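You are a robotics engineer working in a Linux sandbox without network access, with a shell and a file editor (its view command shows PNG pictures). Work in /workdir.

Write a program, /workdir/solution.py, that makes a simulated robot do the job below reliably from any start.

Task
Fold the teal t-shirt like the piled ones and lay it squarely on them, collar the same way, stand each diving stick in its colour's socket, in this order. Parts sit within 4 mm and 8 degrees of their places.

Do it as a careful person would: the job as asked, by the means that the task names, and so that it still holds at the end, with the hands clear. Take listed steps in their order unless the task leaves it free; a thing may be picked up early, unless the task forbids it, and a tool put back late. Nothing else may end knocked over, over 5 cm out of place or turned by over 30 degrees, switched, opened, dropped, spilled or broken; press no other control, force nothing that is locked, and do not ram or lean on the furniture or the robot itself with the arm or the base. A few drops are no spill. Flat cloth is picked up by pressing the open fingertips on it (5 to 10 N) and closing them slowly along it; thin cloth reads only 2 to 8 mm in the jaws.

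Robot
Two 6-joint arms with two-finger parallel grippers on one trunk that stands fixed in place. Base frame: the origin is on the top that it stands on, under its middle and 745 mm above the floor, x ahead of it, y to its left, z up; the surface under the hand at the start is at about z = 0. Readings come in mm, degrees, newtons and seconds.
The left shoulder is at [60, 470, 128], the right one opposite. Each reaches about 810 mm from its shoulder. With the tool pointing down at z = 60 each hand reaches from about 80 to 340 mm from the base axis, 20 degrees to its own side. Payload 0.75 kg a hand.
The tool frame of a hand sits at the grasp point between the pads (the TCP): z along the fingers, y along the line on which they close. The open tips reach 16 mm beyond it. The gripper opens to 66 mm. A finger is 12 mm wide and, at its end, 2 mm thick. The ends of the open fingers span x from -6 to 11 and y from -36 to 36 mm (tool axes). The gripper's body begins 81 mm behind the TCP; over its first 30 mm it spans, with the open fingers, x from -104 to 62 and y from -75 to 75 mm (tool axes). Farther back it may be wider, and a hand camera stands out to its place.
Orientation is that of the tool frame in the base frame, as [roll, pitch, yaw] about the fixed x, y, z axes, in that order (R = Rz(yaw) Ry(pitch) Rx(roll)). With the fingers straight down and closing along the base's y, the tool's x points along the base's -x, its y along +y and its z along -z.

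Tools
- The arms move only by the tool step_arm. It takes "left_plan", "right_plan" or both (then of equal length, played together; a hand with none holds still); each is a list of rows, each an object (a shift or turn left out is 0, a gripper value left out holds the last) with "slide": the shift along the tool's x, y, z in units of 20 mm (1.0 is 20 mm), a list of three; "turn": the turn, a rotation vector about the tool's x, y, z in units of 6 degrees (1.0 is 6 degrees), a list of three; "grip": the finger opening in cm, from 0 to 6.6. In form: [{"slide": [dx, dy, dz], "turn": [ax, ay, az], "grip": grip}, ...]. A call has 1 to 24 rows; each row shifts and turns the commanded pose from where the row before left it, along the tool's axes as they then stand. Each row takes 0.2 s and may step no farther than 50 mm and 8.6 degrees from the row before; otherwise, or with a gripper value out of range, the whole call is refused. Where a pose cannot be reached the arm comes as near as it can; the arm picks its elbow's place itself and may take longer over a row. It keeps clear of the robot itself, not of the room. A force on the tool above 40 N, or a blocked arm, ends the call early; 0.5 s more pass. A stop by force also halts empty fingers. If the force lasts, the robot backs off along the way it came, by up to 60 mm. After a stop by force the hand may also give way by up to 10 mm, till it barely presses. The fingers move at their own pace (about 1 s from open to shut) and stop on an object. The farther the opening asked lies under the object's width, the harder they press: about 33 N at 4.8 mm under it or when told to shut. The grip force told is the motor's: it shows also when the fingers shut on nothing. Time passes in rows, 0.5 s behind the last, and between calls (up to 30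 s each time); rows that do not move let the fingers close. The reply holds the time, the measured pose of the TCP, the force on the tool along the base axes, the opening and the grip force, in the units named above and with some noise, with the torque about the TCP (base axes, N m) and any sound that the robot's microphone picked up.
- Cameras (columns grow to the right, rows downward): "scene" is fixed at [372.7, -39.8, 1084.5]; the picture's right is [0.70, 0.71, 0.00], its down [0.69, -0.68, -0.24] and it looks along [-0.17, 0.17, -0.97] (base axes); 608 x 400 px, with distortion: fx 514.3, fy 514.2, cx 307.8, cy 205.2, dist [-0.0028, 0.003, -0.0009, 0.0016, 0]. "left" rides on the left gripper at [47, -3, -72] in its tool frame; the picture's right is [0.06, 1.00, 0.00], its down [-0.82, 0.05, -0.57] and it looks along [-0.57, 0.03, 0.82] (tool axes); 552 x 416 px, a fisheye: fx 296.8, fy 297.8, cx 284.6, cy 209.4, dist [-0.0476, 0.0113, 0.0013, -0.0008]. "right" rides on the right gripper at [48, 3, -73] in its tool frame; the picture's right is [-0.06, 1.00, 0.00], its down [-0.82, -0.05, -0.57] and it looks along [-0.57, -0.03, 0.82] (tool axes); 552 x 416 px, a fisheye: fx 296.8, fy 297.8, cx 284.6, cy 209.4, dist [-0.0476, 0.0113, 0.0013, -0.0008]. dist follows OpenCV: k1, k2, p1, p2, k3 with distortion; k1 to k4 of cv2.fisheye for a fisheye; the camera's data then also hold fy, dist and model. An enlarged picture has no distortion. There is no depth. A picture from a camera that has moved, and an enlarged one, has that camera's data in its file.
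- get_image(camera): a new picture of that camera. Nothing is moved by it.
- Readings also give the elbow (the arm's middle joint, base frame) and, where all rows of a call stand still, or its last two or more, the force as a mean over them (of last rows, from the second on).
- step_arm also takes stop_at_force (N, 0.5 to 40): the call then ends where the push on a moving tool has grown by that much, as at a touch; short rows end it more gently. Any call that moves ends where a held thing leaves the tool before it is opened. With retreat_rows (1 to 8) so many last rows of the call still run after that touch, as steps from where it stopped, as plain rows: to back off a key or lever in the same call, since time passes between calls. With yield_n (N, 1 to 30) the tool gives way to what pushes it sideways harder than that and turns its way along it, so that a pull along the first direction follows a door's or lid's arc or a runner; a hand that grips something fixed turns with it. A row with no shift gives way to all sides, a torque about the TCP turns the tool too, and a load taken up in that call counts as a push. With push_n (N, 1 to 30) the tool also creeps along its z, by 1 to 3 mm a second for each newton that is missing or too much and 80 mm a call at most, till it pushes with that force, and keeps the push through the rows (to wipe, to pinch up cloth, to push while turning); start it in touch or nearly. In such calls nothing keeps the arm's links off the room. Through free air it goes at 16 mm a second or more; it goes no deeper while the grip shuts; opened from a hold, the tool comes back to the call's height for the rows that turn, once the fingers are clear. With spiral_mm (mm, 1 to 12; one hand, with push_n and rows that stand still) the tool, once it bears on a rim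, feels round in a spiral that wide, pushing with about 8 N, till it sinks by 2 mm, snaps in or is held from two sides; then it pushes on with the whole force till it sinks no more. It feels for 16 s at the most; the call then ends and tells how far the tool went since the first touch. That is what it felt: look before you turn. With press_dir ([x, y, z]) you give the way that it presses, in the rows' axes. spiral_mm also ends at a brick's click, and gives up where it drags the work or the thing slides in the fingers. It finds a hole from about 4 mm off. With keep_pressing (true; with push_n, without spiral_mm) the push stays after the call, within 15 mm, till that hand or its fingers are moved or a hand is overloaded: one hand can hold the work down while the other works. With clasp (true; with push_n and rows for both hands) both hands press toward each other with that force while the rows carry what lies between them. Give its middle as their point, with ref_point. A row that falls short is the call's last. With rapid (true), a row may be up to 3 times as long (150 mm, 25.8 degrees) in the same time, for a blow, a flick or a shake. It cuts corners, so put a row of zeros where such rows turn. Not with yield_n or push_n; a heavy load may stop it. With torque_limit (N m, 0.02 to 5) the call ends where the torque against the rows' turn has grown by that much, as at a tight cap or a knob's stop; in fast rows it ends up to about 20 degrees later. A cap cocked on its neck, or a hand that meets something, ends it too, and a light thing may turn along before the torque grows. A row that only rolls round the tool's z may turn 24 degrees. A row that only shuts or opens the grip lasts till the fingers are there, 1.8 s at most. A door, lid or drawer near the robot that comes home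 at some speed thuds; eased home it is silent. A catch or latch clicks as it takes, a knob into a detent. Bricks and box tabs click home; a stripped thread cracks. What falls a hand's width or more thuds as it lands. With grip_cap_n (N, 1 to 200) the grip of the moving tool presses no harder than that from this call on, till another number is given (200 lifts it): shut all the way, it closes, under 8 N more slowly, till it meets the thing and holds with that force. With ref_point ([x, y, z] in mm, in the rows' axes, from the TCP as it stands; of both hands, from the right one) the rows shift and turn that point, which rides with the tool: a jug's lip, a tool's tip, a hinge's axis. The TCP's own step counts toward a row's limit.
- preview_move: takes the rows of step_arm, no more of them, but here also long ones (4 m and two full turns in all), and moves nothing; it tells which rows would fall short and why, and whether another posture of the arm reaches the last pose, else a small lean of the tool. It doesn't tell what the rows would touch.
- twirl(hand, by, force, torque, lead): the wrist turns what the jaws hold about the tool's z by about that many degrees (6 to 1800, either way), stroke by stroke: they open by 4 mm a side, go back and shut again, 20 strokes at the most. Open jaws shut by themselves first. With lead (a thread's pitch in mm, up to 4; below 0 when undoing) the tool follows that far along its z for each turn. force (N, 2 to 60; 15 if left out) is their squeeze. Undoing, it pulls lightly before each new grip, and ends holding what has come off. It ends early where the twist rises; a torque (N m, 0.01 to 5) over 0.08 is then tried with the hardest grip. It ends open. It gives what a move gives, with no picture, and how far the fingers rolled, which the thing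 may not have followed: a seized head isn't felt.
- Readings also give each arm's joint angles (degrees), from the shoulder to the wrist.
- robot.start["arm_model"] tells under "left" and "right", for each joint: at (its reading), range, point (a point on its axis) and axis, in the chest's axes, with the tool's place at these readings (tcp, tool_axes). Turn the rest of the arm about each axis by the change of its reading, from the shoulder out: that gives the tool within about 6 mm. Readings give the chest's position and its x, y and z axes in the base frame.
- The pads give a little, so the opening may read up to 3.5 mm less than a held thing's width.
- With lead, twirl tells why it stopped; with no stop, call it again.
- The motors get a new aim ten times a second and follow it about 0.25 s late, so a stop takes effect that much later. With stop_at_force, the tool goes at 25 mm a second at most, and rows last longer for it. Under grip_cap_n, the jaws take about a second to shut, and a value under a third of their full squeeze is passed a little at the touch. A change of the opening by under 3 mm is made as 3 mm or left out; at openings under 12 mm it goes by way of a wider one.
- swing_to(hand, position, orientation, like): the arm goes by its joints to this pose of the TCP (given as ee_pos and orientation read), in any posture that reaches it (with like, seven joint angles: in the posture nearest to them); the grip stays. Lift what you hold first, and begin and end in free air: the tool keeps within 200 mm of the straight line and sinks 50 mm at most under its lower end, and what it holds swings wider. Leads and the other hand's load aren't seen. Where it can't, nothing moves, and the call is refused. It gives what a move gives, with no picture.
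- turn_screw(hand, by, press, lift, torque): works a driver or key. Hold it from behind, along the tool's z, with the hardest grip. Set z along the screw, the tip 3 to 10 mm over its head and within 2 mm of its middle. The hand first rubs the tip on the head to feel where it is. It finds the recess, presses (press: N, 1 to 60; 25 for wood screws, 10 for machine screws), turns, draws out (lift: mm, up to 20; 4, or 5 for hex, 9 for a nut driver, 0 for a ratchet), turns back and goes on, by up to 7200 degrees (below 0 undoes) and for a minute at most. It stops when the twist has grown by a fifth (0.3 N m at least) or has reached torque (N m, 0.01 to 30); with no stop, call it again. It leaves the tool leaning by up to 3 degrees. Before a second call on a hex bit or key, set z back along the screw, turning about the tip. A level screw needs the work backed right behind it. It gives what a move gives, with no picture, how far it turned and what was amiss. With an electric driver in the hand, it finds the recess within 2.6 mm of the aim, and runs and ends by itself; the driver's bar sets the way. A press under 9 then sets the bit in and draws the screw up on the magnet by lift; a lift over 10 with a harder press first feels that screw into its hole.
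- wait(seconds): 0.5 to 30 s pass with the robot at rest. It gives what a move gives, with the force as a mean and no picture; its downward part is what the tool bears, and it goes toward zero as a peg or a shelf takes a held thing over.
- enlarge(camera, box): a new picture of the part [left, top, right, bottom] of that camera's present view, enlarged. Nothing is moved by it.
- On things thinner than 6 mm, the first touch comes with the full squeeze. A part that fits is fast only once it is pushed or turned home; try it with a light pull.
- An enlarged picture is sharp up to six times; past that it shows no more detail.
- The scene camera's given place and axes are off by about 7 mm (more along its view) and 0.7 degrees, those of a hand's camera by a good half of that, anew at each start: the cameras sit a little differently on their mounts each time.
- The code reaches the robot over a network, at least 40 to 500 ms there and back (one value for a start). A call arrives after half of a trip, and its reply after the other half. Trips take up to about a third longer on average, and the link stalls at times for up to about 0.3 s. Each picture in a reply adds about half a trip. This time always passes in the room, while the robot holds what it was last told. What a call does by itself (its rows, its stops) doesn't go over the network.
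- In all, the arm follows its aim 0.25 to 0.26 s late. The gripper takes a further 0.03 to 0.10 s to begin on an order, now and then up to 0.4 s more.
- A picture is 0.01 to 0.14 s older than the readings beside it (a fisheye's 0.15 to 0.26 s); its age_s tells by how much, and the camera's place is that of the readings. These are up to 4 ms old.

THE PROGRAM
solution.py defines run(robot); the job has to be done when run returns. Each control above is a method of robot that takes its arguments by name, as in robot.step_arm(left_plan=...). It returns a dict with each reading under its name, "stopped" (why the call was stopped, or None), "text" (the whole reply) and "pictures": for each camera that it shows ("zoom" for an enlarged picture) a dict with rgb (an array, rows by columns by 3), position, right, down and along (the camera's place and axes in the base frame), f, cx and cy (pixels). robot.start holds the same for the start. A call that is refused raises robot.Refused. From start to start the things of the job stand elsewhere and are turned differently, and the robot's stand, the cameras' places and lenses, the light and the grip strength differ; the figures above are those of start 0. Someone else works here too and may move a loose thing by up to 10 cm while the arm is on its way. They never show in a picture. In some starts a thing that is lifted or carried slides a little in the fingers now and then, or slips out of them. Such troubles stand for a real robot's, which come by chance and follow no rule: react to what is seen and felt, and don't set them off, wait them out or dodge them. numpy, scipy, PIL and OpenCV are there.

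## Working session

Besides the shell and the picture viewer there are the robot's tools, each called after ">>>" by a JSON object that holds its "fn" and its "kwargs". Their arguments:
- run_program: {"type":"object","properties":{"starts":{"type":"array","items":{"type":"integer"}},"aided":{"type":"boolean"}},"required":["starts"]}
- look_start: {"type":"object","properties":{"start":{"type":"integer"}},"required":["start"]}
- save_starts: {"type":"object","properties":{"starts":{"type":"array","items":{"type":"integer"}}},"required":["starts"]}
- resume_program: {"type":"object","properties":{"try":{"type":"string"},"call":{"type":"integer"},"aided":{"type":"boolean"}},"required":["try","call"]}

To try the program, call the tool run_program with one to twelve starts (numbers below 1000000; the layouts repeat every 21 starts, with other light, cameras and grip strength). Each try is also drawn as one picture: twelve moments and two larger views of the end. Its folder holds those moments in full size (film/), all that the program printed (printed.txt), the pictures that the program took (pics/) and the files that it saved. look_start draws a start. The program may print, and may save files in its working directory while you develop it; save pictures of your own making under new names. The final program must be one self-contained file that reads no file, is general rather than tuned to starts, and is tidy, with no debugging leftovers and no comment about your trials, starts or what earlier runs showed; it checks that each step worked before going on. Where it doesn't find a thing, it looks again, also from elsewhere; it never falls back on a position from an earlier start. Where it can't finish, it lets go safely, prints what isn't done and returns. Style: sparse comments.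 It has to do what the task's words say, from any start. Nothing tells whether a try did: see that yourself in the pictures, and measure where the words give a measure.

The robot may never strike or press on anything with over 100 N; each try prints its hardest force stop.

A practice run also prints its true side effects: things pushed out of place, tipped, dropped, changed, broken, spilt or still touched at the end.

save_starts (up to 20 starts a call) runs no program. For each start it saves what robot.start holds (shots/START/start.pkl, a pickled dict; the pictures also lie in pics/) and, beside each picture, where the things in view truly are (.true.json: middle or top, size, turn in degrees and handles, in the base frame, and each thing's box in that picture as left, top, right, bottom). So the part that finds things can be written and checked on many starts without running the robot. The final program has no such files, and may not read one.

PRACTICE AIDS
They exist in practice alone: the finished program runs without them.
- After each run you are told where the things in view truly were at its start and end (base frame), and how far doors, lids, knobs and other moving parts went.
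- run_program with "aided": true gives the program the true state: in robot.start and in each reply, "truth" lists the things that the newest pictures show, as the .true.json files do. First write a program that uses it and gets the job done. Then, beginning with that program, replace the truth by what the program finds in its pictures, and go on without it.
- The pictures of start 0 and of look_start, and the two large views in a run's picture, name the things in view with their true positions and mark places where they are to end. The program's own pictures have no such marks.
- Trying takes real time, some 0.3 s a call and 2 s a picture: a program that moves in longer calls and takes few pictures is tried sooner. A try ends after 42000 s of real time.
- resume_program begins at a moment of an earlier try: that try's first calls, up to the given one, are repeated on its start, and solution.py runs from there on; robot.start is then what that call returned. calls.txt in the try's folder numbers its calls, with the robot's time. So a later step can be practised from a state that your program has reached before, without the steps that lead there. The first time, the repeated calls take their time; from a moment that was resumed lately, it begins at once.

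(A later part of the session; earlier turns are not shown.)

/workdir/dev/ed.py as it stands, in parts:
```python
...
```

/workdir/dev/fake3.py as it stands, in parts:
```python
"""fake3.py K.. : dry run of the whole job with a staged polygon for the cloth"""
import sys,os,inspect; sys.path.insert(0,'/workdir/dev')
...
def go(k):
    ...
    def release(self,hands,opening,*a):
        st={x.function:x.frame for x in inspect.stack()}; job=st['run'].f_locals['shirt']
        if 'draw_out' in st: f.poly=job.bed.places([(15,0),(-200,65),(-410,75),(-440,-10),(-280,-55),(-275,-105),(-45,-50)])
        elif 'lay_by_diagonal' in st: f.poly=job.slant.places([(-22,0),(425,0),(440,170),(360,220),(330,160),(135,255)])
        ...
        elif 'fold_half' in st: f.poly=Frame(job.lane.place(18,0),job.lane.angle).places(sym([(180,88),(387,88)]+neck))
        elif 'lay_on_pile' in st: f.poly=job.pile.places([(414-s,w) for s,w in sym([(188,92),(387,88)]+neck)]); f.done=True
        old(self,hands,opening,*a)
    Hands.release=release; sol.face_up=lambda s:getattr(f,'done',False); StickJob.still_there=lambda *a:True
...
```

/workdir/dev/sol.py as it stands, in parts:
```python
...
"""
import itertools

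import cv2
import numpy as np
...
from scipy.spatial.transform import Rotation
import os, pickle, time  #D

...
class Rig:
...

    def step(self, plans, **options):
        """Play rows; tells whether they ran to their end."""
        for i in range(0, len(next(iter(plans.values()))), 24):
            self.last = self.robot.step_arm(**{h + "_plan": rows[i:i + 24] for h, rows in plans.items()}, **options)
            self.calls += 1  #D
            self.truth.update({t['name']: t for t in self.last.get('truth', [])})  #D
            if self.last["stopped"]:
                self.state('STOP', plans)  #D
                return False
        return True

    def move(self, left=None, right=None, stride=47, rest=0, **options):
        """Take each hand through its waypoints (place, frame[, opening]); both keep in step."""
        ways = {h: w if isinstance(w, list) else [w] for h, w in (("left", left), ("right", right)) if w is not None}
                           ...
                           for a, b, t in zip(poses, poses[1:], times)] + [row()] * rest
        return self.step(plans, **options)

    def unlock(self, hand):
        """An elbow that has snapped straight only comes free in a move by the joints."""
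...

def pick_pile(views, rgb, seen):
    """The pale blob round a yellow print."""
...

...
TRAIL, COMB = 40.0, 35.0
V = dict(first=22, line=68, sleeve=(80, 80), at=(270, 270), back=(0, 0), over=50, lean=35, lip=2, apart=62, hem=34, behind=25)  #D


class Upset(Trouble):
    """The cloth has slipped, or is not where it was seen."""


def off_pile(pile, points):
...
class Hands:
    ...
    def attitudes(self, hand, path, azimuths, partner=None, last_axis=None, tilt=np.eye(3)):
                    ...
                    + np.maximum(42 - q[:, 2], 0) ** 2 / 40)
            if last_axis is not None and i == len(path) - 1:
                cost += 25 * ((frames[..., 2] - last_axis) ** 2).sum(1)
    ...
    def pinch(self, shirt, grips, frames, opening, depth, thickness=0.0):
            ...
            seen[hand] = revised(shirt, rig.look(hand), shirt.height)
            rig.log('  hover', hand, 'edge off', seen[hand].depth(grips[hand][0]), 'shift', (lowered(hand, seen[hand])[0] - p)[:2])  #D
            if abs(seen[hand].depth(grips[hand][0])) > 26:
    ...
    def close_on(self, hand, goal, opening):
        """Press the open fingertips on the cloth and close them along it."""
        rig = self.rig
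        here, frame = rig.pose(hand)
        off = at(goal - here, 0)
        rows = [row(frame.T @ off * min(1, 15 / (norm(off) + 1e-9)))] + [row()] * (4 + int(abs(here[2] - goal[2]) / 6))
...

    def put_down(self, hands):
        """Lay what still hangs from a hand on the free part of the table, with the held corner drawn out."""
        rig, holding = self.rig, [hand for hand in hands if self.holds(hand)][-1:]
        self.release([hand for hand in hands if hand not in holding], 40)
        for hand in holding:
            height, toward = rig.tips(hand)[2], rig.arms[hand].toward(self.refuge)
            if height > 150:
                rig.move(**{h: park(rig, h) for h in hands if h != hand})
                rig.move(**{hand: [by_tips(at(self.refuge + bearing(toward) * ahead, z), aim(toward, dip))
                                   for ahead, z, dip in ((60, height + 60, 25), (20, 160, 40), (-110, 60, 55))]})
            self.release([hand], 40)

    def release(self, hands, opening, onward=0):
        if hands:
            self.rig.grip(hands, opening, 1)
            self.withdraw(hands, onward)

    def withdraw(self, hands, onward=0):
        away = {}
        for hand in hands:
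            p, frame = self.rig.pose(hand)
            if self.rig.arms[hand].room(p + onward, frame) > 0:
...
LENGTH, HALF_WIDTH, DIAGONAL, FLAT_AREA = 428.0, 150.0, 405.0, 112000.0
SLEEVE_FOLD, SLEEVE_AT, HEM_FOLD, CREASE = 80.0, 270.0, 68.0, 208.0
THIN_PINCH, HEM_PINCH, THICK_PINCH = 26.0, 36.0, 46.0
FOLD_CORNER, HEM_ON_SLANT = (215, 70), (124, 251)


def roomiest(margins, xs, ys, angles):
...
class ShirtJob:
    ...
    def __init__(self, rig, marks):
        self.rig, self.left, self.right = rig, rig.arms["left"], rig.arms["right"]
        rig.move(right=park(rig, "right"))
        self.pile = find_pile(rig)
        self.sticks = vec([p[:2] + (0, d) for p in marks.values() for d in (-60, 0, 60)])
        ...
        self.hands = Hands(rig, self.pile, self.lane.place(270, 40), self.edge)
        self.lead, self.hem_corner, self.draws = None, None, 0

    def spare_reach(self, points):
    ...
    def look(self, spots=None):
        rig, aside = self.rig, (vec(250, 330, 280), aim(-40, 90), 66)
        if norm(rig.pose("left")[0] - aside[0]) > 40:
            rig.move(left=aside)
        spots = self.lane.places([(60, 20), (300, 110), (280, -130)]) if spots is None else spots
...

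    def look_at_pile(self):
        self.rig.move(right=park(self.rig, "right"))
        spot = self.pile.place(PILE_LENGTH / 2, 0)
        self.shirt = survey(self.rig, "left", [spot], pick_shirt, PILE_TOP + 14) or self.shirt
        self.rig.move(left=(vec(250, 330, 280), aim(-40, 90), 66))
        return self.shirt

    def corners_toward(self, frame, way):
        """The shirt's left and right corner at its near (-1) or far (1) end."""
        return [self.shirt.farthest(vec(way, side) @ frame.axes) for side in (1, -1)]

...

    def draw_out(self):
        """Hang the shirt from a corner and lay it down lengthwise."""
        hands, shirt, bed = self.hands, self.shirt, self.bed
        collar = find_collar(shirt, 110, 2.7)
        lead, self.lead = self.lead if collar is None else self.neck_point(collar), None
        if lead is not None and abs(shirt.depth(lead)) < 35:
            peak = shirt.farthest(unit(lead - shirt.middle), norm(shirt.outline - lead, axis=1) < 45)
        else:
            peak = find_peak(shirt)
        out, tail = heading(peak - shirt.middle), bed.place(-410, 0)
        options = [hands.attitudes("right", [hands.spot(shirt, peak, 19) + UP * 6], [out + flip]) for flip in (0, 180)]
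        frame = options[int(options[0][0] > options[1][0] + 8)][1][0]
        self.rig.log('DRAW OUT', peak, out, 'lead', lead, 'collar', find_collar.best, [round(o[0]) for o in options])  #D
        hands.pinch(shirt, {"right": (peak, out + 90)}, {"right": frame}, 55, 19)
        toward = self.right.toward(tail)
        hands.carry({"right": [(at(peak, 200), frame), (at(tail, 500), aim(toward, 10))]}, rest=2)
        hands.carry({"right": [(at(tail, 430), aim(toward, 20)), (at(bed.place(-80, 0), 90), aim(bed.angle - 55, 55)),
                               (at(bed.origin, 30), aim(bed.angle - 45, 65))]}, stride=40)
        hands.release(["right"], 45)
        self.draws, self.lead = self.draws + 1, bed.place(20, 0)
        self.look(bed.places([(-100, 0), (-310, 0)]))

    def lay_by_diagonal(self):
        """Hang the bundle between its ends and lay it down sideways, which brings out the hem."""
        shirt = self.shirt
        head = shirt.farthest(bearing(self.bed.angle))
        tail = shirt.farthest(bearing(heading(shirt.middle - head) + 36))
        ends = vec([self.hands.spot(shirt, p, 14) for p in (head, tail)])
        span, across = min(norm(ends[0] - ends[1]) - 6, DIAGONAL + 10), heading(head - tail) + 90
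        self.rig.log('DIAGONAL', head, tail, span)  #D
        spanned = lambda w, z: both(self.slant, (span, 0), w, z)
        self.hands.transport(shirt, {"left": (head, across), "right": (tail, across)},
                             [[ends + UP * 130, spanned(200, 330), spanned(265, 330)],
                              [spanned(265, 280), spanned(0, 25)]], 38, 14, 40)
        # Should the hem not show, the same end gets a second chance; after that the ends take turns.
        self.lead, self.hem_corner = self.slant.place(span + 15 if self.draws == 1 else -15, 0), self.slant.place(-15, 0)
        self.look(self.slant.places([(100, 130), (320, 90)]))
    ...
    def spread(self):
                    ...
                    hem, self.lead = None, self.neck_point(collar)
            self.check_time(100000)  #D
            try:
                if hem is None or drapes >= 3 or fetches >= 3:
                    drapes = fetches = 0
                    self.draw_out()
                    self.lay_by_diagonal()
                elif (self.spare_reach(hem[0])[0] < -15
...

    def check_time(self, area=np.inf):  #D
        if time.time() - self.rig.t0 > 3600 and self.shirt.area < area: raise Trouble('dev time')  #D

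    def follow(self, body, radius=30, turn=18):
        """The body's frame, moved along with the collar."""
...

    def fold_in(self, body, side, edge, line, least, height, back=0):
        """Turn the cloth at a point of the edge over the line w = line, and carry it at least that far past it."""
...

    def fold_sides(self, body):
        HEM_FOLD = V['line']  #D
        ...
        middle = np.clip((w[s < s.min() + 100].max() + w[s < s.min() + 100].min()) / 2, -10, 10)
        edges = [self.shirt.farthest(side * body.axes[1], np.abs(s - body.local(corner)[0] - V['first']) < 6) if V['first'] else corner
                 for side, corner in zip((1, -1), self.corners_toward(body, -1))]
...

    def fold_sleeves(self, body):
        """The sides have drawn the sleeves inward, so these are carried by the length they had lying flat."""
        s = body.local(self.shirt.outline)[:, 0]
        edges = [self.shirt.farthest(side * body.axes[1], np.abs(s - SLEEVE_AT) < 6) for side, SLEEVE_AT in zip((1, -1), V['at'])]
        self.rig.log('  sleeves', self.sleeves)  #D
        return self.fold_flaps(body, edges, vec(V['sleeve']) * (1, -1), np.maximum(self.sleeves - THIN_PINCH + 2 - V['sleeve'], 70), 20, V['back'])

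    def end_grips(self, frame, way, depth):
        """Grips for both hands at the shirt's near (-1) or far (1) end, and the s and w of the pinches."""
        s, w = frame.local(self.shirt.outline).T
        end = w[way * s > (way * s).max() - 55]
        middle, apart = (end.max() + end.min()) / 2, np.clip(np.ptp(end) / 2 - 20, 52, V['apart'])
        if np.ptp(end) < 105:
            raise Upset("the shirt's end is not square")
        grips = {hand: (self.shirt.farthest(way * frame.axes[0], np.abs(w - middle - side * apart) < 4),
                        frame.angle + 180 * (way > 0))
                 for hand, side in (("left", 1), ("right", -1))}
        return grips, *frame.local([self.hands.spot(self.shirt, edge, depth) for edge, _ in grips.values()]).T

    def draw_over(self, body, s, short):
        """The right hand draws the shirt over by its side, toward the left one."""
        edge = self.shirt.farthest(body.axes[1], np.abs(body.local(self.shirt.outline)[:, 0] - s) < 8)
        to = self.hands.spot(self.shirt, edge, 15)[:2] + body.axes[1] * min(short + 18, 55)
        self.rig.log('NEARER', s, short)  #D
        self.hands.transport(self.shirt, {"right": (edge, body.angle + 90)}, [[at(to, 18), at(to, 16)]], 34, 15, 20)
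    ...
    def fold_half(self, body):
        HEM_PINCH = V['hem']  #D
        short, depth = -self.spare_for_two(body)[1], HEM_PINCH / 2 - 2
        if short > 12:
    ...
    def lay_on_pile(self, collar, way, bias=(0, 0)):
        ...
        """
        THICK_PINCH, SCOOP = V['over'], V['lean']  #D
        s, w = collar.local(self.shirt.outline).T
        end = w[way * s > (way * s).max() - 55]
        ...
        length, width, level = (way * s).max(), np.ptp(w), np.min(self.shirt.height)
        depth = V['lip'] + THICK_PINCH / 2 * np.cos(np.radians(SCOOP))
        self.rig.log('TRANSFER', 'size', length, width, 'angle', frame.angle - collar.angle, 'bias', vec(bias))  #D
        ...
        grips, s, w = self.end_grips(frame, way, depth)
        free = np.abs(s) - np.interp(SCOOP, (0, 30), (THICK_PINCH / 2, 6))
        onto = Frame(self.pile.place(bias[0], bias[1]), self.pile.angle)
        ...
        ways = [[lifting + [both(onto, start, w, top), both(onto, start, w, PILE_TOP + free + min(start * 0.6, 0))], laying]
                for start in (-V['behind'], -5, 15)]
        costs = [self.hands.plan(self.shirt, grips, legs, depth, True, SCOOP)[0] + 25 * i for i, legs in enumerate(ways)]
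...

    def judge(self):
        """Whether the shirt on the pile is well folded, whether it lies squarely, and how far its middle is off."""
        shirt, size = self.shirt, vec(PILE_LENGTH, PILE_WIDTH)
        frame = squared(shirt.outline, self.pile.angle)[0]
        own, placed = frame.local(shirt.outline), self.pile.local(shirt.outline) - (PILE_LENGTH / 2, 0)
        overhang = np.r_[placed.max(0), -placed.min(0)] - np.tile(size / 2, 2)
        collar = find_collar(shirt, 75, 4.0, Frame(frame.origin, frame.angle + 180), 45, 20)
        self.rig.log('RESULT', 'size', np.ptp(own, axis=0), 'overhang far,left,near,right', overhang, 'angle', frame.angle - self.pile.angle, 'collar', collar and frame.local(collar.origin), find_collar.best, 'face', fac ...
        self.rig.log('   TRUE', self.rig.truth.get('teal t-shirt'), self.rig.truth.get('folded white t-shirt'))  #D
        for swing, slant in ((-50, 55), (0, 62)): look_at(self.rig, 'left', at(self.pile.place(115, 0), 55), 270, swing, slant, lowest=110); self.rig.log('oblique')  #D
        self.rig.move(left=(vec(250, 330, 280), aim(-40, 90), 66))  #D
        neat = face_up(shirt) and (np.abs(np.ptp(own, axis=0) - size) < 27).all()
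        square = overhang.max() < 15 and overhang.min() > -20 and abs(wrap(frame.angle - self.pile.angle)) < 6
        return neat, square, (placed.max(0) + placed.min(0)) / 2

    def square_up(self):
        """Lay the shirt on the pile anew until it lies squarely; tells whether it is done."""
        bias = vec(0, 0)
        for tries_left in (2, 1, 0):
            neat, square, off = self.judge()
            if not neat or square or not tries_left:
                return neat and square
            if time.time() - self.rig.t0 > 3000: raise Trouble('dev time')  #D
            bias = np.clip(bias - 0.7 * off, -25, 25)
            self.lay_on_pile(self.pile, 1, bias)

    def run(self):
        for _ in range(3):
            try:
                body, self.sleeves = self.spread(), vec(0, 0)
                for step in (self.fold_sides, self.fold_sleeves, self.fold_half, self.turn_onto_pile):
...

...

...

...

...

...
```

```bash
cd /workdir/dev; cat > t_seat.py <<'EOF'
import re,glob,sys,numpy as np
out=[]
for f in sorted(glob.glob('/workdir/runs/0[12][0-9]_start*/log.txt')):
    if f.split('/')[3][:3]<'016': continue
    first=None;off=None;n=0
    L=open(f).read().split('\n')
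    for i,l in enumerate(L):
        m=re.search(r'low off \[(.*?)\]',l)
        if m: off=np.array(eval(m.group(1)))[:2]; first=None; sp=0
        if 'spiral' in l: sp=1
        m=re.search(r'pressed (\S+) xy \[(.*?)\]',l)
        if m and off is not None:
            xy=np.array(eval(m.group(2))); h=float(m.group(1))
            if first is None: first=xy
            if 'pressed' not in L[i+1] and 'spiral' not in L[i+1]:
                out.append((f.split('/')[3],round(h),round(float(np.linalg.norm(xy-first+off)),1),sp))
ok=[o for o in out if o[1]<17]
print(len(out),len(ok),np.percentile([o[2] for o in ok],[50,90,97,100]),np.percentile([o[1] for o in ok],[0,5,50,95,100]))
print([o for o in ok if o[2]>5.5]); print([o for o in out if o[1]>=17])
EOF
python t_seat.py; cat obl.py | head -30; cat top.py | head -40
```

```text
165 156 [ 1.35  2.85  3.9  10.4 ] [ 1.  2.  5.  9. 12.]
[('018_start129', 6, 8.7, 1), ('018_start138', 3, 10.4, 1)]
[('016_start108', 28, 2.3, 0), ('016_start108', 30, 0.3, 0), ('016_start110', 29, 1.5, 0), ('016_start117', 31, 7.1, 1), ('018_start128', 29, 4.2, 1), ('018_start129', 35, 6.6, 1), ('018_start129', 36, 1.8, 0), ('018_start138', 31, 4.5, 1), ('018_start138', 34, 1.6, 0)]
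"""obl.py OUT RUN W cols starts.. : cropped oblique views of the result"""
import sys,pickle; sys.path.insert(0,'/workdir/dev')
from sol import *
from vt import tile
out,run,W,cols=sys.argv[1:5]; ims=[]
for k in sys.argv[5:]:
    d=f'/workdir/runs/{run}_start{k}'
    for l in [l for l in open(d+'/log.txt') if '] oblique' in l][-2:]:
        im=pickle.load(open(f'{d}/v{int(l[1:].split()[0]):03d}.pkl','rb'))[0]['rgb']
        m=cv2.morphologyEx(coloured(im.astype(np.float32),'teal').astype(np.uint8),cv2.MORPH_OPEN,np.ones((5,5))); y,x=np.nonzero(m)
        cy,cx=(int(np.median(y)),int(np.median(x))) if len(y) else (200,270)
        im=np.pad(im,((120,120),(190,190),(0,0)))[cy+10:cy+250,cx:cx+380,::-1]; im=np.clip(im*(150/np.percentile(im.max(2),70)),0,255).astype(np.uint8).copy()
        cv2.putText(im,k,(3,18),0,.7,(0,0,255),2); ims.append(im)
cv2.imwrite(out,tile(ims,int(cols),int(W)))
"""top.py OUT RUN[:starts].. : every judged result in the pile's frame, with measures"""
import sys,glob,re,pickle,ast; sys.path.insert(0,'/workdir/dev')
from sol import *
def results(run):
    for d in sorted(glob.glob(f'/workdir/runs/{run}_start*')):
        L=open(d+'/log.txt').read().splitlines(); n=0
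        for l in L:
            m=re.search(r'\] pile (\[.*?\]) (\S+) (\S+)',l)
            if m: c,a,ln=vec(ast.literal_eval(m[1])),float(m[2]),float(m[3]); pile=Frame(c+bearing(a)*(ln/2+5-PILE_LENGTH),a)
            if '] survey' in l: f=f'{d}/s{int(l[1:].split()[0]):03d}.pkl'
            if '] RESULT' in l:
                rgb,o,t,z=pickle.load(open(f,'rb')); n+=1
                yield d.split('start')[-1]+'abcdefgh'[n-1],pile,Blob(o,rgb.astype(np.float32),np.ones(DESK.shape,bool)),t
def picture(pile,b,text):
    g=np.stack(np.meshgrid(np.arange(-35,265,1.),np.arange(-150,150,1.),indexing='ij'),-1)
    px=((pile.origin+g@pile.axes-DESK.low)/2).astype(np.float32)
    im=cv2.remap(b.rgb,px[...,::-1].copy(),None,cv2.INTER_CUBIC).clip(0,255).astype(np.uint8)[...,::-1].copy()
    cv2.rectangle(im,(150-94,35),(150+94,35+229),(0,0,255),1)
    for i,s in enumerate(text): cv2.putText(im,s,(2,13+i*270//max(1,len(text)-1)),0,0.5,(0,0,255) if i==0 else (0,0,0),2 if i==0 else 1)
    return im
if __name__=='__main__':
    ims=[]
    for run in sys.argv[2:]:
        for k,pile,b,t in results(run): ims.append(picture(pile,b,[k]))
    ims+=[ims[0]*0]*(-len(ims)%6)
    cv2.imwrite(sys.argv[1],np.vstack([np.hstack(ims[i:i+6]) for i in range(0,len(ims),6)]))
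```

```bash
cd /workdir/dev; python obl.py /tmp/o.png 022 480 4 171 173 2>&1 | tail -3; python res.py 022 | cut -c1-200
```

```text
168 collar [-104, 30, 43] hem [-27, -137, 2] [-41, 22, 47] corners [-27, -137] [103, -105] [124, 85] [-120, 69] mid [24, -1, 54] top 81.0 0.31
171 collar [-100, 18, 43] hem [-62, -41, 45] [-63, 69, 47] corners [-113, 70] [-117, -31] [118, -70] [105, 78] mid [25, 4, 58] top 87.0 0.26
172 collar [-97, 9, 43] hem [-60, -63, 48] [-76, 61, 48] corners [-84, 97] [-90, -71] [123, -82] [110, 79] mid [24, 4, 55] top 82.0 0.29
173 collar [-83, -19, 43] hem [-34, -114, 2] [-60, 15, 55] corners [-111, 27] [-45, -131] [111, -99] [105, 98] mid [36, -5, 53] top 81.0 0.3
174 collar [-96, -8, 45] hem [-87, -59, 56] [-61, 106, 36] corners [-87, -90] [107, -95] [90, 107] [-69, 115] mid [20, 14, 52] top 84.0 0.32
175 collar [-120, -28, 38] hem [-54, -65, 44] [-20, 29, 48] corners [-127, 39] [-98, -104] [107, -80] [118, 60] mid [19, -10, 59] top 89.0 0.28
176 collar [-103, -3, 43] hem [-59, -41, 49] [-60, 55, 51] corners [-107, -60] [112, -94] [94, 88] [-88, 94] mid [22, 14, 57] top 92.0 0.28
179 collar [-103, 6, 43] hem [-50, -69, 53] [-58, 2, 49] corners [-107, 86] [-110, -49] [116, -82] [110, 77] mid [28, -6, 56] top 86.0 0.28
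186 collar [-110, -76, 35] hem [-54, -100, 41] [-68, 94, 47] corners [-100, -110] [115, -104] [73, 94] [-65, 104] mid [10, -12, 54] top 87.0 0.31
188 collar [-86, 14, 44] hem [-83, -73, 48] [-77, 59, 50] corners [-75, 98] [-74, -103] [112, -94] [122, 74] mid [23, -3, 54] top 82.0 0.28
```

View /tmp/o.png

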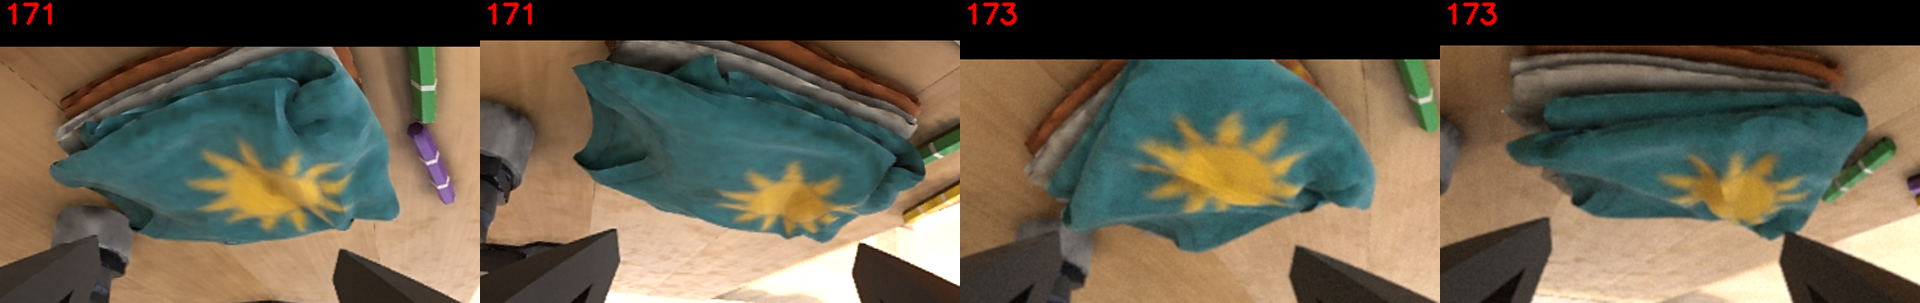

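```bash
cd /workdir/dev; cat > e23.py <<'EOF'
from ed import *
cut(A,'    def step(self, plans','    def move(self','''    def step(self, plans, **options):
        """Play rows; tells whether they ran to their end."""
        self.last = self.robot.step_arm(**{hand + "_plan": rows for hand, rows in plans.items()}, **options)
        self.calls += 1  #D
        self.truth.update({t['name']: t for t in self.last.get('truth', [])})  #D
        if self.last["stopped"]: self.state('STOP', plans)  #D
        return not self.last["stopped"]

''')
sub(A,'stride=47, rest=0, **options):\n        """Take each hand through its waypoints (place, frame[, opening]); both keep in step."""',
 'stride=47, rest=0):\n        """Take the hands, in step, through their waypoints (place, frame[, opening]); tells whether they got there."""')
sub(A,'''        return self.step(plans, **options)

    def unlock''','''        for i in range(0, len(times) + rest, 24):
            done, t = self.step({hand: rows[i:i + 24] for hand, rows in plans.items()}), times[min(i + 23, len(times) - 1)]
            if not done or any(norm(self.read_pose(h)[0] - along_path(track, t)[0]) > 55 for h, track in tracks.items()):
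                self.log('SHORT', i, len(times), [(self.read_pose(h)[0] - along_path(track, t)[0]).round().tolist() for h, track in tracks.items()], self.last.get('text', '')[:900].replace('\\n', ' '))  #D
                return False
        return True

    def unlock''')
sub(A,'import itertools\n','import itertools\nimport time\n')
sub(A,'import os, pickle, time  #D','import os, pickle  #D')
sub(D,'''            if last_axis is not None and i''','''            if not i:
                above, usable = arm.comfortable(places - frames[..., 2] * 40 + UP * 45, frames)
                cost += 30 * ~usable + np.clip(np.abs(above - q)[:, 3:].max(1) - 20, 0, 40) ** 2 / 50
            if last_axis is not None and i''')
sub(D,"rig.log('  hover', hand, 'edge off',","rig.log('  hover', hand, rig.joints(hand)[3:], 'edge off',")
cut(D,"V = dict(","\n\n\nclass Upset","V = dict(line=68, sleeve=80, back=0, over=50, lean=35, lip=0, apart=66)  #D")
cut(D,'    def put_down(self','    def release(self','''    def put_down(self, hands):
        """Lay what still hangs from a hand on the free part of the table, with the held corner drawn out."""
        rig, holding = self.rig, [hand for hand in hands if self.holds(hand)][-1:]
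        self.release([hand for hand in hands if hand not in holding], 40)
        for hand in holding:
            if rig.tips(hand)[2] > 150:
                rig.move(**{h: park(rig, h) for h in hands if h != hand})
                self.lay_at_refuge(hand, rig.tips(hand)[2] + 60)
            self.release([hand], 40)

    def lay_at_refuge(self, hand, height):
        """Returns the place where the held corner comes to lie."""
        arm, poses = self.rig.arms[hand], []
        toward, distance = arm.toward(self.refuge), arm.distance(self.refuge)
        for ahead, z, dip in ((60, height, 25), (20, 160, 40), (-110, 45, 55)):
            out = min(distance + ahead, np.sqrt(765 ** 2 - (z - arm.shoulder[2]) ** 2))
            poses.append(by_tips(at(arm.shoulder[:2] + bearing(toward) * out, z), aim(toward, dip)))
        self.rig.move(**{hand: poses})
        return self.rig.tips(hand)[:2]

''')

cut(E,'    def look_at_pile(self','    def corners_toward','''    def look_at_pile(self):
        """Look straight down the pile's corners, where something may hang over."""
        self.rig.move(right=park(self.rig, "right"))
        spots = self.pile.places([(15, 100), (15, -100), (PILE_LENGTH, -100), (PILE_LENGTH, 100)])
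        relief = PILE_TOP + np.interp(self.pile.local(DESK.xy)[..., 0], (0, PILE_LENGTH), (4, 22))
        self.shirt = survey(self.rig, "left", spots, pick_shirt, relief) or self.shirt
        self.rig.move(left=ASIDE)
        return self.shirt

''')
sub(E,'''        rig, aside = self.rig, (vec(250, 330, 280), aim(-40, 90), 66)
        if norm(rig.pose("left")[0] - aside[0]) > 40:
            rig.move(left=aside)''','''        rig = self.rig
        if norm(rig.pose("left")[0] - ASIDE[0]) > 40:
            rig.move(left=ASIDE)''')
sub(E,'FOLD_CORNER, HEM_ON_SLANT = (215, 70), (124, 251)\n','FOLD_CORNER, HEM_ON_SLANT = (215, 70), (124, 251)\nASIDE = vec(250, 330, 280), aim(-40, 90), 66\n')
sub(E,'''        rig.move(left=(vec(250, 330, 280), aim(-40, 90), 66))
        self.lay_on_pile''','''        rig.move(left=ASIDE)
        self.lay_on_pile''')
sub(E,'SLEEVE_FOLD, SLEEVE_AT, HEM_FOLD, CREASE = 80.0, 270.0, 68.0, 208.0\nTHIN_PINCH, HEM_PINCH, THICK_PINCH = 26.0, 36.0, 46.0',
  'SLEEVE_FOLD, SLEEVE_AT, SLEEVE_BACK, HEM_FOLD, HEM_AT, CREASE = 80.0, 266.0, -20.0, 68.0, 22.0, 208.0\nTHIN_PINCH, HEM_PINCH, THICK_PINCH, SCOOP, HALF_APART = 26.0, 34.0, 50.0, 35.0, 66.0')
cut(E,'    def draw_out(self','    def lay_by_diagonal','''    def draw_out(self):
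        """Hang the shirt from a corner and lay it down lengthwise; tells whether the right hand could do so.

        If it cannot get at that corner, the left hand brings it over instead.
        """
        hands, shirt, bed = self.hands, self.shirt, self.bed
        collar = find_collar(shirt, 110, 2.7)
        lead, self.lead = self.lead if collar is None else self.neck_point(collar), None
        if lead is not None and abs(shirt.depth(lead)) < 35:
            peak = shirt.farthest(unit(lead - shirt.middle), norm(shirt.outline - lead, axis=1) < 45)
        else:
            peak = find_peak(shirt)
        out, tail = heading(peak - shirt.middle), bed.place(-410, 0)
        opening, depth = (34, 12) if off_pile(self.pile, shirt.middle) < -50 else (55, 19)
        spot = hands.spot(shirt, peak, depth)
        hand = "right" if hands.gets_at("right", spot, out + 90) or not hands.gets_at("left", spot, out + 90) else "left"
        options = [hands.attitudes(hand, [spot + UP * 6], [out + flip]) for flip in (0, 180)]
        frame = options[int(options[0][0] > options[1][0] + 8)][1][0]
        self.rig.log('DRAW OUT', hand, peak, out, 'lead', lead, 'collar', find_collar.best, [round(o[0]) for o in options])  #D
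        hands.pinch(shirt, {hand: (peak, out + 90)}, {hand: frame}, opening, depth)
        if hand == "left":
            hands.carry({"left": [(at(peak, 220), frame)]})
            self.lead = hands.lay_at_refuge("left", 490)
            hands.release(["left"], 45)
            self.look([self.lead, hands.refuge + (0, -80)])
            return False
        toward = self.right.toward(tail)
        hands.carry({"right": [(at(peak, 200), frame), (at(tail, 500), aim(toward, 10))]}, rest=2)
        hands.carry({"right": [(at(tail, 430), aim(toward, 20)), (at(bed.place(-80, 0), 90), aim(bed.angle - 55, 55)),
                               (at(bed.origin, 30), aim(bed.angle - 45, 65))]}, stride=40)
        hands.release(["right"], 45)
        self.draws, self.lead = self.draws + 1, bed.place(20, 0)
        self.look(bed.places([(-100, 0), (-310, 0)]))
        return True

''')
sub(E,'''                    self.draw_out()
                    self.lay_by_diagonal()''','''                    if self.draw_out():
                        self.lay_by_diagonal()''')
sub(E,"            self.check_time(100000)  #D\n","            if time.time() > self.deadline:\n                break\n")
cut(E,"    def check_time(self","    def follow(self","")
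sub(E,"        self.lead, self.hem_corner, self.draws = None, None, 0\n","        self.lead, self.hem_corner, self.draws, self.sleeves = None, None, 0, vec(0, 0)\n")
sub(E,'''        self.rig, self.left, self.right = rig, rig.arms["left"], rig.arms["right"]\n''','''        self.rig, self.left, self.right = rig, rig.arms["left"], rig.arms["right"]\n        self.deadline = time.time() + TIME_ALLOWED\n''')
sub(E,"ASIDE = vec(","ATTEMPTS, TIME_ALLOWED = 5, 34000.0\nATTEMPTS, TIME_ALLOWED = 2, 12500.0  #D\nASIDE = vec(")
sub(E,"""body.local(corner)[0] - V['first']) < 6) if V['first'] else corner""","""body.local(corner)[0] - HEM_AT) < 6)""")
cut(E,'    def fold_in(self','    def fold_sides(self','''    def fold_in(self, body, side, edge, line, least, height, back):
        """Turn the cloth at a point of the edge over the line w = line, and carry it at least that far past it."""
        depth = THIN_PINCH / 2 - 2
        s, w = body.local(self.hands.spot(self.shirt, edge, depth))
        free = side * (w - line) - THIN_PINCH / 2
        radius, middle = (free + max(free, least)) / 2, line - side * max(least - free, 0) / 2
        self.rig.log('FOLD', side, 'at', s, w, 'line', line, 'free', free, 'to', middle - side * radius)  #D
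        arc = [at(body.place(max(s, 28) - back * (1 - share) / 2, middle + side * radius * share), z)
               for share, z in ((0.7, 14 + radius / 2), (0, 14 + radius * 0.75), (-0.7, height + radius * 0.35), (-1, height))]
        self.hands.transport(self.shirt, {"right": (edge, body.angle - side * 90)}, [arc], THIN_PINCH, depth, 28, True)

    def fold_flaps(self, body, edges, lines, leasts, height, back=0):
        folds = [fold for fold in zip((1, -1), edges, lines, leasts) if fold[0] * (body.local(fold[1])[1] - fold[2]) > 26]
        for fold in folds:
            self.fold_in(body, *fold, height, back)
        if folds:
            self.look(body.places([(95, 0), (325, 0)]))
            body = self.follow(body)
        return body

''')
cut(E,'    def fold_sleeves(self','    def draw_over(self','''    def fold_sleeves(self, body):
        """The sides have drawn the sleeves inward, so these are carried by the length they had lying flat."""
        SLEEVE_FOLD, SLEEVE_BACK = V['sleeve'], V['back']  #D
        s = body.local(self.shirt.outline)[:, 0]
        edges = [self.shirt.farthest(side * body.axes[1], np.abs(s - SLEEVE_AT) < 6) for side in (1, -1)]
        self.rig.log('  sleeves', self.sleeves)  #D
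        lengths = np.maximum(self.sleeves - THIN_PINCH + 2 - SLEEVE_FOLD, 70)
        return self.fold_flaps(body, edges, (SLEEVE_FOLD, -SLEEVE_FOLD), lengths, 20, SLEEVE_BACK)

    def end_grips(self, frame, way, depth):
        """Grips for both hands at the shirt's near (-1) or far (1) end, and the s and w of the pinches."""
        s, w = frame.local(self.shirt.outline).T
        end = w[way * s > (way * s).max() - 55]
        if np.ptp(end) > 105:
            middle, apart = (end.max() + end.min()) / 2, np.clip(np.ptp(end) / 2 - 20, 52, HALF_APART)
            grips = {hand: (self.shirt.farthest(way * frame.axes[0], np.abs(w - middle - side * apart) < 4),
                            frame.angle + 180 * (way > 0))
                     for hand, side in (("left", 1), ("right", -1))}
            s, w = frame.local([self.hands.spot(self.shirt, edge, depth) for edge, _ in grips.values()]).T
            if w[0] - w[1] > 80:
                return grips, s, w
        raise Upset("the shirt's end is not square")

''')
sub(E,"        HEM_PINCH = V['hem']  #D\n","")
sub(E,"        THICK_PINCH, SCOOP = V['over'], V['lean']  #D\n","")
sub(E,"depth = V['lip'] + THICK_PINCH","depth = THICK_PINCH")
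sub(E,"free = np.abs(s) - np.interp(SCOOP, (0, 30), (THICK_PINCH / 2, 6))","free = np.abs(s) - 6")
sub(E,"(-V['behind'], -5, 15)","(-25, -5, 15)")
cut(E,'    def judge(self',None,'''    def judge(self):
        """Flaws of the shirt's own shape and of its place on the pile (1 is the limit), and how far its middle is off."""
        shirt, size = self.shirt, vec(PILE_LENGTH, PILE_WIDTH)
        frame = squared(shirt.outline, self.pile.angle)[0]
        own, placed = frame.local(shirt.outline), self.pile.local(shirt.outline) - (PILE_LENGTH / 2, 0)
        overhang = np.r_[placed.max(0), -placed.min(0)] - np.tile(size / 2, 2)
        collar = find_collar(shirt, 75, 4.2, Frame(frame.origin, frame.angle + 180), 55, 30)
        sun = coloured(shirt.rgb, "yellow") & shirt.mask
        shape = np.inf if collar is None or not face_up(shirt) else vec(
            *np.abs(np.ptp(own, axis=0) - size) / 22, (1 - shirt.area / np.ptp(own, axis=0).prod()) / 0.18,
            abs(frame.local(collar.origin)[1]) / 22, abs(wrap(collar.angle - frame.angle - 180)) / 13,
            abs(frame.local(DESK.xy[sun].mean(0))[1]) / 17, creases(shirt, sun, frame) / 1350)
        place = vec(overhang.max() / 13, -overhang.min() / 22, abs(wrap(frame.angle - self.pile.angle)) / 8)
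        self.rig.log('RESULT', 'size', np.ptp(own, axis=0), 'overhang far,left,near,right', overhang, 'angle', frame.angle - self.pile.angle, 'shape l,w,fill,collar,turn,sun,crease', shape * 100, 'place', place * 100, find_collar.best)  #D
        self.rig.log('   TRUE', self.rig.truth.get('teal t-shirt'), self.rig.truth.get('folded white t-shirt'))  #D
        for swing, slant in ((-50, 55), (0, 62)): look_at(self.rig, 'left', at(self.pile.place(115, 0), 55), 270, swing, slant, lowest=110); self.rig.log('oblique')  #D
        self.rig.move(left=ASIDE)  #D
        return np.max(shape), place.max(), (placed.max(0) + placed.min(0)) / 2

    def square_up(self, limit):
        """Lay a well folded shirt on the pile anew until it lies squarely; tells whether it is done."""
        bias = vec(0, 0)
        for tries_left in (2, 1, 0):
            shape, place, off = self.judge()
            if not self.rig.relaid and shape < 9: shape, place, self.rig.relaid = 0, 9, True  #D
            elif tries_left < 2 or self.rig.relaid == 1: self.rig.relaid = 2; return False  #D
            else: return True  #D
            if shape > limit or place < limit or not tries_left:
                return max(shape, place) < limit
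            bias = np.clip(bias - 0.7 * off, -25, 25)
            self.lay_on_pile(self.pile, 1, bias)

    def run(self):
        """A shirt that ends up untidy is taken off the pile and folded afresh."""
        for attempt in range(ATTEMPTS):
            began = time.time()
            V.update(VARIANTS[(int(os.getcwd().split('start')[-1]) + 7 * attempt) % 8]); self.rig.log('ATTEMPT', attempt, V); self.rig.relaid = 3 * attempt  #D
            try:
                body, self.sleeves = self.spread(), vec(0, 0)
                for step in (self.fold_sides, self.fold_sleeves, self.fold_half, self.turn_onto_pile):
                    body = self.persist(step, body)
                if self.square_up(1 + 0.07 * attempt):
                    return
                collar = Frame(self.pile.origin, self.pile.angle + 180)
                self.lead = self.neck_point(find_collar(self.shirt, 75, 4.2, collar, 70, 35) or collar)
            except Upset as upset:  #D
                self.rig.log('UPSET', upset)  #D
            except Upset:  #F
                self.look()
            if time.time() + (time.time() - began) > self.deadline:
                break
        raise Trouble("the t-shirt does not lie neatly on the pile")
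''')
sub(C,'def pick_pile(','''def creases(shirt, sun, frame):
    """Area of the narrow shadows on a folded shirt's top, apart from its collar and its print."""
    plain = (shirt.depths > 8) & (frame.local(DESK.xy)[..., 0] > 65) & (cv2.dilate(sun.astype(np.uint8), DESK.disc(14)) == 0)
    green = cv2.GaussianBlur(shirt.rgb[..., 1], (0, 0), 1.0)
    shade = (cv2.morphologyEx(green, cv2.MORPH_CLOSE, DESK.disc(22)) - green)[plain]
    return (shade > 0.2 * np.median(green[plain])).sum() * DESK.step ** 2


def pick_pile(''')
cut(F,'    def insert(self','    def log_hover','''    def insert(self, colour, foot, axis):
        rig = self.rig
        for _ in range(4):
            frame, foot, axis = self.hover(colour, foot, axis)
            if frame is None:
                break
            goal = at(self.holes[colour], SOCKET_TOP + 8) - frame @ foot, frame
            rig.move(left=(goal[0] + UP * 6, frame))
            rig.settle(1.0, 3, left=goal)
            self.log_hover(colour, goal, foot)  #D
            height = rim = self.press(frame, foot)
            if rim > SOCKET_TOP - 10 and self.holding():
                rig.step({"left": [row((0, 0, 0))] * 4}, push_n=6, spiral_mm=6, press_dir=(frame.T @ -UP).tolist())
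                rig.log('  spiral', rig.last['text'][-420:].replace('\\n', ' '))  #D
                height = self.press(frame, foot)
            if not self.holding():
                return False
            p, now = rig.pose("left")
            if height < 17 and norm((p + now @ foot)[:2] - self.holes[colour]) < 9.5:
                rig.grip(["left"], STICK_OPENING, 1)
                rig.move(left=[(p - now[:, 2] * 40 + UP * 10, now), (at(p - now[:, 2] * 50, 220), now)])
                return True
            if height > SOCKET_TOP - 10:
                # The height of the touch tells how far along the line of sight the foot really is.
                sight = foot - (47, 0, -72)
                foot = foot - sight / (frame @ sight)[2] * np.clip(rim - SOCKET_TOP, -8, 8)
            rig.move(left=(p + UP * 60, now))
        self.lay_down(colour)
        return False

''')
sub(F,"            if time.time() - self.rig.t0 > 5900: break  #D\n","")
sub(Z,"    V.update(VARIANTS.get(int(os.getcwd().split('start')[-1]) % 21, {})); rig.log(V)  #D\n","")
sub(Z,"        if part != \"t-shirt\" and time.time() - rig.t0 > 5000: break  #D\n","        if part != \"t-shirt\" and time.time() - rig.t0 > 12000: break  #D\n")
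cut(Z,"VARIANTS = ",None,"VARIANTS = [dict(line=n, sleeve=z, back=b) for n, z, b in ((68, 80, -20), (62, 74, -20), (68, 74, -35), (62, 80, -35), (68, 68, -20), (62, 68, -35), (62, 80, 0), (68, 74, -20))]  #D\n")
EOF
python e23.py && python build.py && grep -n "V\[" src/*.py | cut -c1-120; cat fake2.py | head -70
```

```text
src/e_shirt.py:303:        HEM_FOLD = V['line']  #D
src/e_shirt.py:313:        SLEEVE_FOLD, SLEEVE_BACK = V['sleeve'], V['back']  #D
"""kinematic dry run with a crude renderer (sticks, sockets, pile, optional cloth polygon)"""
import sys,os,pickle,json,importlib; sys.path.insert(0,'/workdir/dev')
import sol; from sol import *
from scipy.spatial.transform import Rotation as Rot
SOCK={'purple':(-50,-25),'green':(-50,25),'pink':(0,-25),'yellow':(0,25),'blue':(50,-25),'red':(50,25)}
RGB={'pink':(200,100,145),'red':(150,35,30),'yellow':(200,160,30),'green':(50,115,60),'blue':(45,70,140),'purple':(95,55,135),'teal':(45,100,110)}
class Fake:
    class Refused(Exception): pass
    def __init__(s,k):
        s.start=pickle.load(open(f'/workdir/shots/{k%21}/start.pkl','rb')); s.c=dict(s.start); s.arms={h:Arm(h,s.start) for h in('left','right')}
        s.T={t['name']:t for c in('scene','left','right') for t in json.load(open(f'/workdir/shots/{k%21}/pics/000_{c}.true.json'))['things']}
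        s.start['truth']=list(s.T.values()); s.cloth=None; s.rel={}; s.held=0
        for h in s.arms:
            p=s.start['pictures'][h]; P,R=s.pose(h); s.rel[h]=(R.T@(vec(p['position'])-P),R.T@np.column_stack([p[k] for k in('right','down','along')]))
    def pose(s,h): return vec(s.c[h+'_ee_pos']),Rot.from_euler('xyz',s.c[h+'_orientation'],degrees=True).as_matrix()
    def step_arm(s,**k):
        c=s.c=dict(s.c); c['stopped']=None
        for h,arm in s.arms.items():
            rows=k.get(h+'_plan')
            if not rows: continue
            assert len(rows)<=24
            p,R=s.pose(h); q=np.delete(c[h+'_joint angles'],2); m=3 if k.get('rapid') else 1
            for r in rows:
                d=vec(r.get('slide',[0,0,0]))*20; w=vec(r.get('turn',[0,0,0]))*6
                assert norm(d)<=50*m and norm(w)<=8.6*m,(d,w)
                p=p+R@d; R=R@turned(w); e=arm.inverse((p,R),q)
                if e is None: print('  no ik',h,p.round())
                else:
                    if np.abs(e-q).max()>45: print('  jump',h,q.round(),e.round())
                    q=e
                low=min((p+R@vec(x,y,z))[2] for x,y,z in[(-104,75,-81),(-104,-75,-81),(62,75,-81),(62,-75,-81),(0,0,16)])
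                if low<-1: print('  low',h,p.round(),round(low))
                if 'grip' in r and r['grip']>1 and c[h+'_width']<4 and (h=='right'): s.releases=getattr(s,'releases',0)+1
                if 'grip' in r: c[h+'_width']=max(3 if s.cloth is not None else 16,r['grip']*10)
            if 'push_n' in k: p=p-UP*(42 if 'spiral_mm' in k else max(0,min(40,(p+R[:,2]*16)[2]-3)))
            c[h+'_ee_pos']=p.tolist(); c[h+'_orientation']=Rot.from_matrix(R).as_euler('xyz',degrees=True).tolist(); c[h+'_joint angles']=np.insert(q,2,0).tolist(); n=len(rows)
        (p0,R0),(p1,R1)=s.pose('left'),s.pose('right'); box=vec([(x,y,z) for x in(-104,-20,62) for y in(-75,0,75) for z in(-81,-111)]+[(0,0,16)])
        gap=clearance((p0,R0),p1+box@R1.T,20)
        if gap<15: print('  hands near',round(gap),p0.round(),p1.round())
        c['text']=''; c['t']=round(c['t']+.7+.2*n,1); return c
    def swing_to(s,hand,position,orientation,like):
        c=s.c=dict(s.c); c[hand+'_ee_pos']=position; c[hand+'_orientation']=orientation; c[hand+'_joint angles']=like; print('  swing'); return c
    def wait(s,seconds): return s.c
    def get_image(s,camera):
        p=dict(s.start['pictures'][camera]); P,R=s.pose(camera); p['position']=P+R@s.rel[camera][0]; F=R@s.rel[camera][1]
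        for i,k in enumerate(('right','down','along')): p[k]=F[:,i]
        im=np.zeros((416,552,3),np.uint8); im[:]=(155,125,90); p['rgb']=im; v=View(p,s.arms[camera],np.zeros(6),(P,R)); a=np.radians(np.arange(0,360,30))
        def solid(X,col,hull=True):
            u=v.pixels(X,v.given); u=cv2.convexHull(u.astype(np.float32)) if hull else u; cv2.fillPoly(im,[(u*16).astype(np.int32)],col,cv2.LINE_AA,4)
        dense=lambda Q:np.vstack([np.linspace(x,y,8) for x,y in zip(Q,np.roll(Q,-1,0))])
        solid(dense(vec([[565,-900,0],[565,900,0],[1500,900,0],[1500,-900,0]])),(250,225,200),False)
        t=s.T['folded white t-shirt']; u=at(bearing(t['yaw']-90),0); n=vec(-u[1],u[0],0); C=at(t['centre'],42)
        solid(dense(vec([C+u*x+n*y for x,y in[(-90,-94),(-114,-45),(-100,0),(-114,45),(-90,94),(114,94),(114,-94)]])),(160,158,155),False); solid([C+u*45+vec(np.cos(x),np.sin(x),0)*42 for x in a],(190,148,55))
        if s.cloth is not None: solid(dense(vec([at(x,56 if getattr(s,'done',0) else 4) for x in s.cloth(s)])),RGB['teal'],False)
        S=vec(s.T['diving stick stand']['centre'])
        for c in SOCK:
            C=vec(s.T[c+' diving stick']['centre']); solid(np.vstack([C+[0,e,0]+np.outer(np.cos(a),[9,0,0])+np.outer(np.sin(a),[0,0,8]) for e in(-60,60)]),RGB[c])
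            ring=lambda r,z:np.column_stack([S[0]+SOCK[c][0]+r*np.cos(a),S[1]+SOCK[c][1]+r*np.sin(a),0*a+z])
            solid(np.vstack([ring(15,8),ring(15,36)]),RGB[c]); solid(ring(10,36),(15,15,15))
        return {'pictures':{camera:p},'truth':s.start['truth']}
if __name__=='__main__':
    for k in map(int,sys.argv[1:]):
        d=f'/tmp/fake_start{k}'; os.system(f'rm -rf {d}'); os.makedirs(d); os.chdir(d); f=Fake(k)
        if hasattr(sol,'FAKE_CLOTH'): f.cloth=sol.FAKE_CLOTH
        try: sol.run(f); print(k,'ok',f.c['t'])
        except Exception as e:
            import traceback; print(k,'FAIL',[(x.name,x.lineno) for x in traceback.extract_tb(e.__traceback__)][1:],repr(e))
```

```bash
cd /workdir/dev; python - <<'EOF'
from ed import *
cut(E,"            if not self.rig.relaid and","            if shape > limit","""            if self.rig.relaid == 0 and shape < 9: shape, place, self.rig.relaid = 0, 9, 1  #D
            else: return self.rig.relaid >= 3  #D
""")
s=open('fake3.py').read()
s=s.replace("""        if 'draw_out' in st: f.poly=job.bed""","""        if 'draw_out' in st: f.done=False; f.folds=0
        if 'draw_out' in st and hands==['left']: f.poly=Frame(job.rig.tips('left'),job.left.toward(job.rig.tips('left'))+180).places([(15,0),(-90,60),(-200,100),(-260,60),(-260,-30),(-200,-80),(-80,-50)])
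        elif 'draw_out' in st: f.poly=job.bed""")
s=s.replace("f.done=True\n","f.done=True; f.sun=job.pile.place(150,0)\n")
open('fake3.py','w').write(s)
s=open('fake2.py').read()
s=s.replace("        S=vec(s.T['diving stick stand']","        if getattr(s,'done',0): solid([at(s.sun,57)+vec(np.cos(x),np.sin(x),0)*40 for x in a],(190,148,55))\n        S=vec(s.T['diving stick stand']")
open('fake2.py','w').write(s)
EOF
python build.py; (timeout 560 python fake3.py 2 17 9 5 20 > /tmp/f1.txt 2>&1 &) ; timeout 560 python fake3.py 12 3 10 0 > /tmp/f2.txt 2>&1; sleep 20; cat /tmp/f1.txt /tmp/f2.txt | cut -c1-200 | head -70
```

```text
  low left [347.  -4.  27.] -11
  low left [347.  -5.  28.] -10
  low left [347.  -4.  27.] -11
  low left [347.  -5.  28.] -10
  low left [347.  -4.  27.] -11
  low left [347.  -4.  27.] -11
  low left [347.  -4.  27.] -11
  low left [347.  -5.  28.] -10
  low left [347.  -4.  27.] -11
  low left [347.  -5.  28.] -10
  low left [347.  -4.  27.] -11
2 end 829.1 True
  jump right [ 45. -23. 149.  -7.  10. -48.] [  49.  -13.  151.   64.   -5. -116.]
  jump right [  49.  -13.  151.   64.   -5. -116.] [ 45.  -2. 150.   6. -12. -61.]
  jump right [ 45.   2. 150.   5. -16. -59.] [ 39.  -1. 145. -83.  -6.  28.]
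  jump right [ 39.  -1. 145. -83.  -6.  28.] [  35.   -2.  138. -136.  -19.   81.]
  low right [207. 132.  22.] -15
  low right [207. 133.  22.] -15
  low right [207. 132.  22.] -15
  low right [207. 133.  22.] -15
  low right [207. 132.  22.] -15
  low right [207. 132.  22.] -15
  low right [207. 132.  22.] -15
  low right [207. 133.  22.] -15
  low right [207. 132.  22.] -15
  low right [207. 133.  22.] -15
  low right [207. 132.  22.] -15
  jump right [ 45. -23. 149.  -7.  10. -48.] [  49.  -13.  151.   64.   -5. -116.]
  jump right [  49.  -13.  151.   64.   -5. -116.] [ 45.  -2. 150.   6. -12. -61.]
  jump right [ 45.   2. 150.   5. -16. -59.] [ 39.  -1. 145. -83.  -6.  28.]
  jump right [ 39.  -1. 145. -83.  -6.  28.] [  35.   -2.  138. -136.  -19.   81.]
17 end 710.1 True
9 end 770.2 True
  low right [340.  61.  23.] -21
  low right [340.  62.  24.] -21
  low right [340.  61.  23.] -21
  low right [340.  62.  24.] -21
  low right [340.  61.  23.] -21
  low right [340.  61.  23.] -21
  low right [340.  61.  23.] -21
  low right [340.  62.  24.] -21
  low right [340.  61.  23.] -21
  low right [340.  62.  24.] -21
  low right [340.  61.  23.] -21
5 end 704.5 True
12 end 830.4 True
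  low right [325.  23.  24.] -13
  low right [325.  24.  25.] -13
  low right [325.  23.  24.] -13
  low right [325.  24.  25.] -13
  low right [325.  23.  24.] -13
  low right [325.  23.  24.] -13
  low right [325.  23.  24.] -13
  low right [325.  24.  25.] -13
  low right [325.  23.  24.] -13
  low right [325.  24.  25.] -13
  low right [325.  23.  24.] -13
3 end 692.8 True
  low right [367. -83.  24.] -13
  low right [367. -82.  24.] -13
  low right [367. -83.  24.] -13
  low right [367. -82.  24.] -13
  low right [367. -83.  24.] -13
  low right [367. -83.  24.] -14
  low right [367. -83.  24.] -13
  low right [367. -82.  24.] -13
  low right [367. -83.  24.] -13
  low right [367. -82.  24.] -13
  low right [367. -83.  24.] -13
10 end 780.5 True
```

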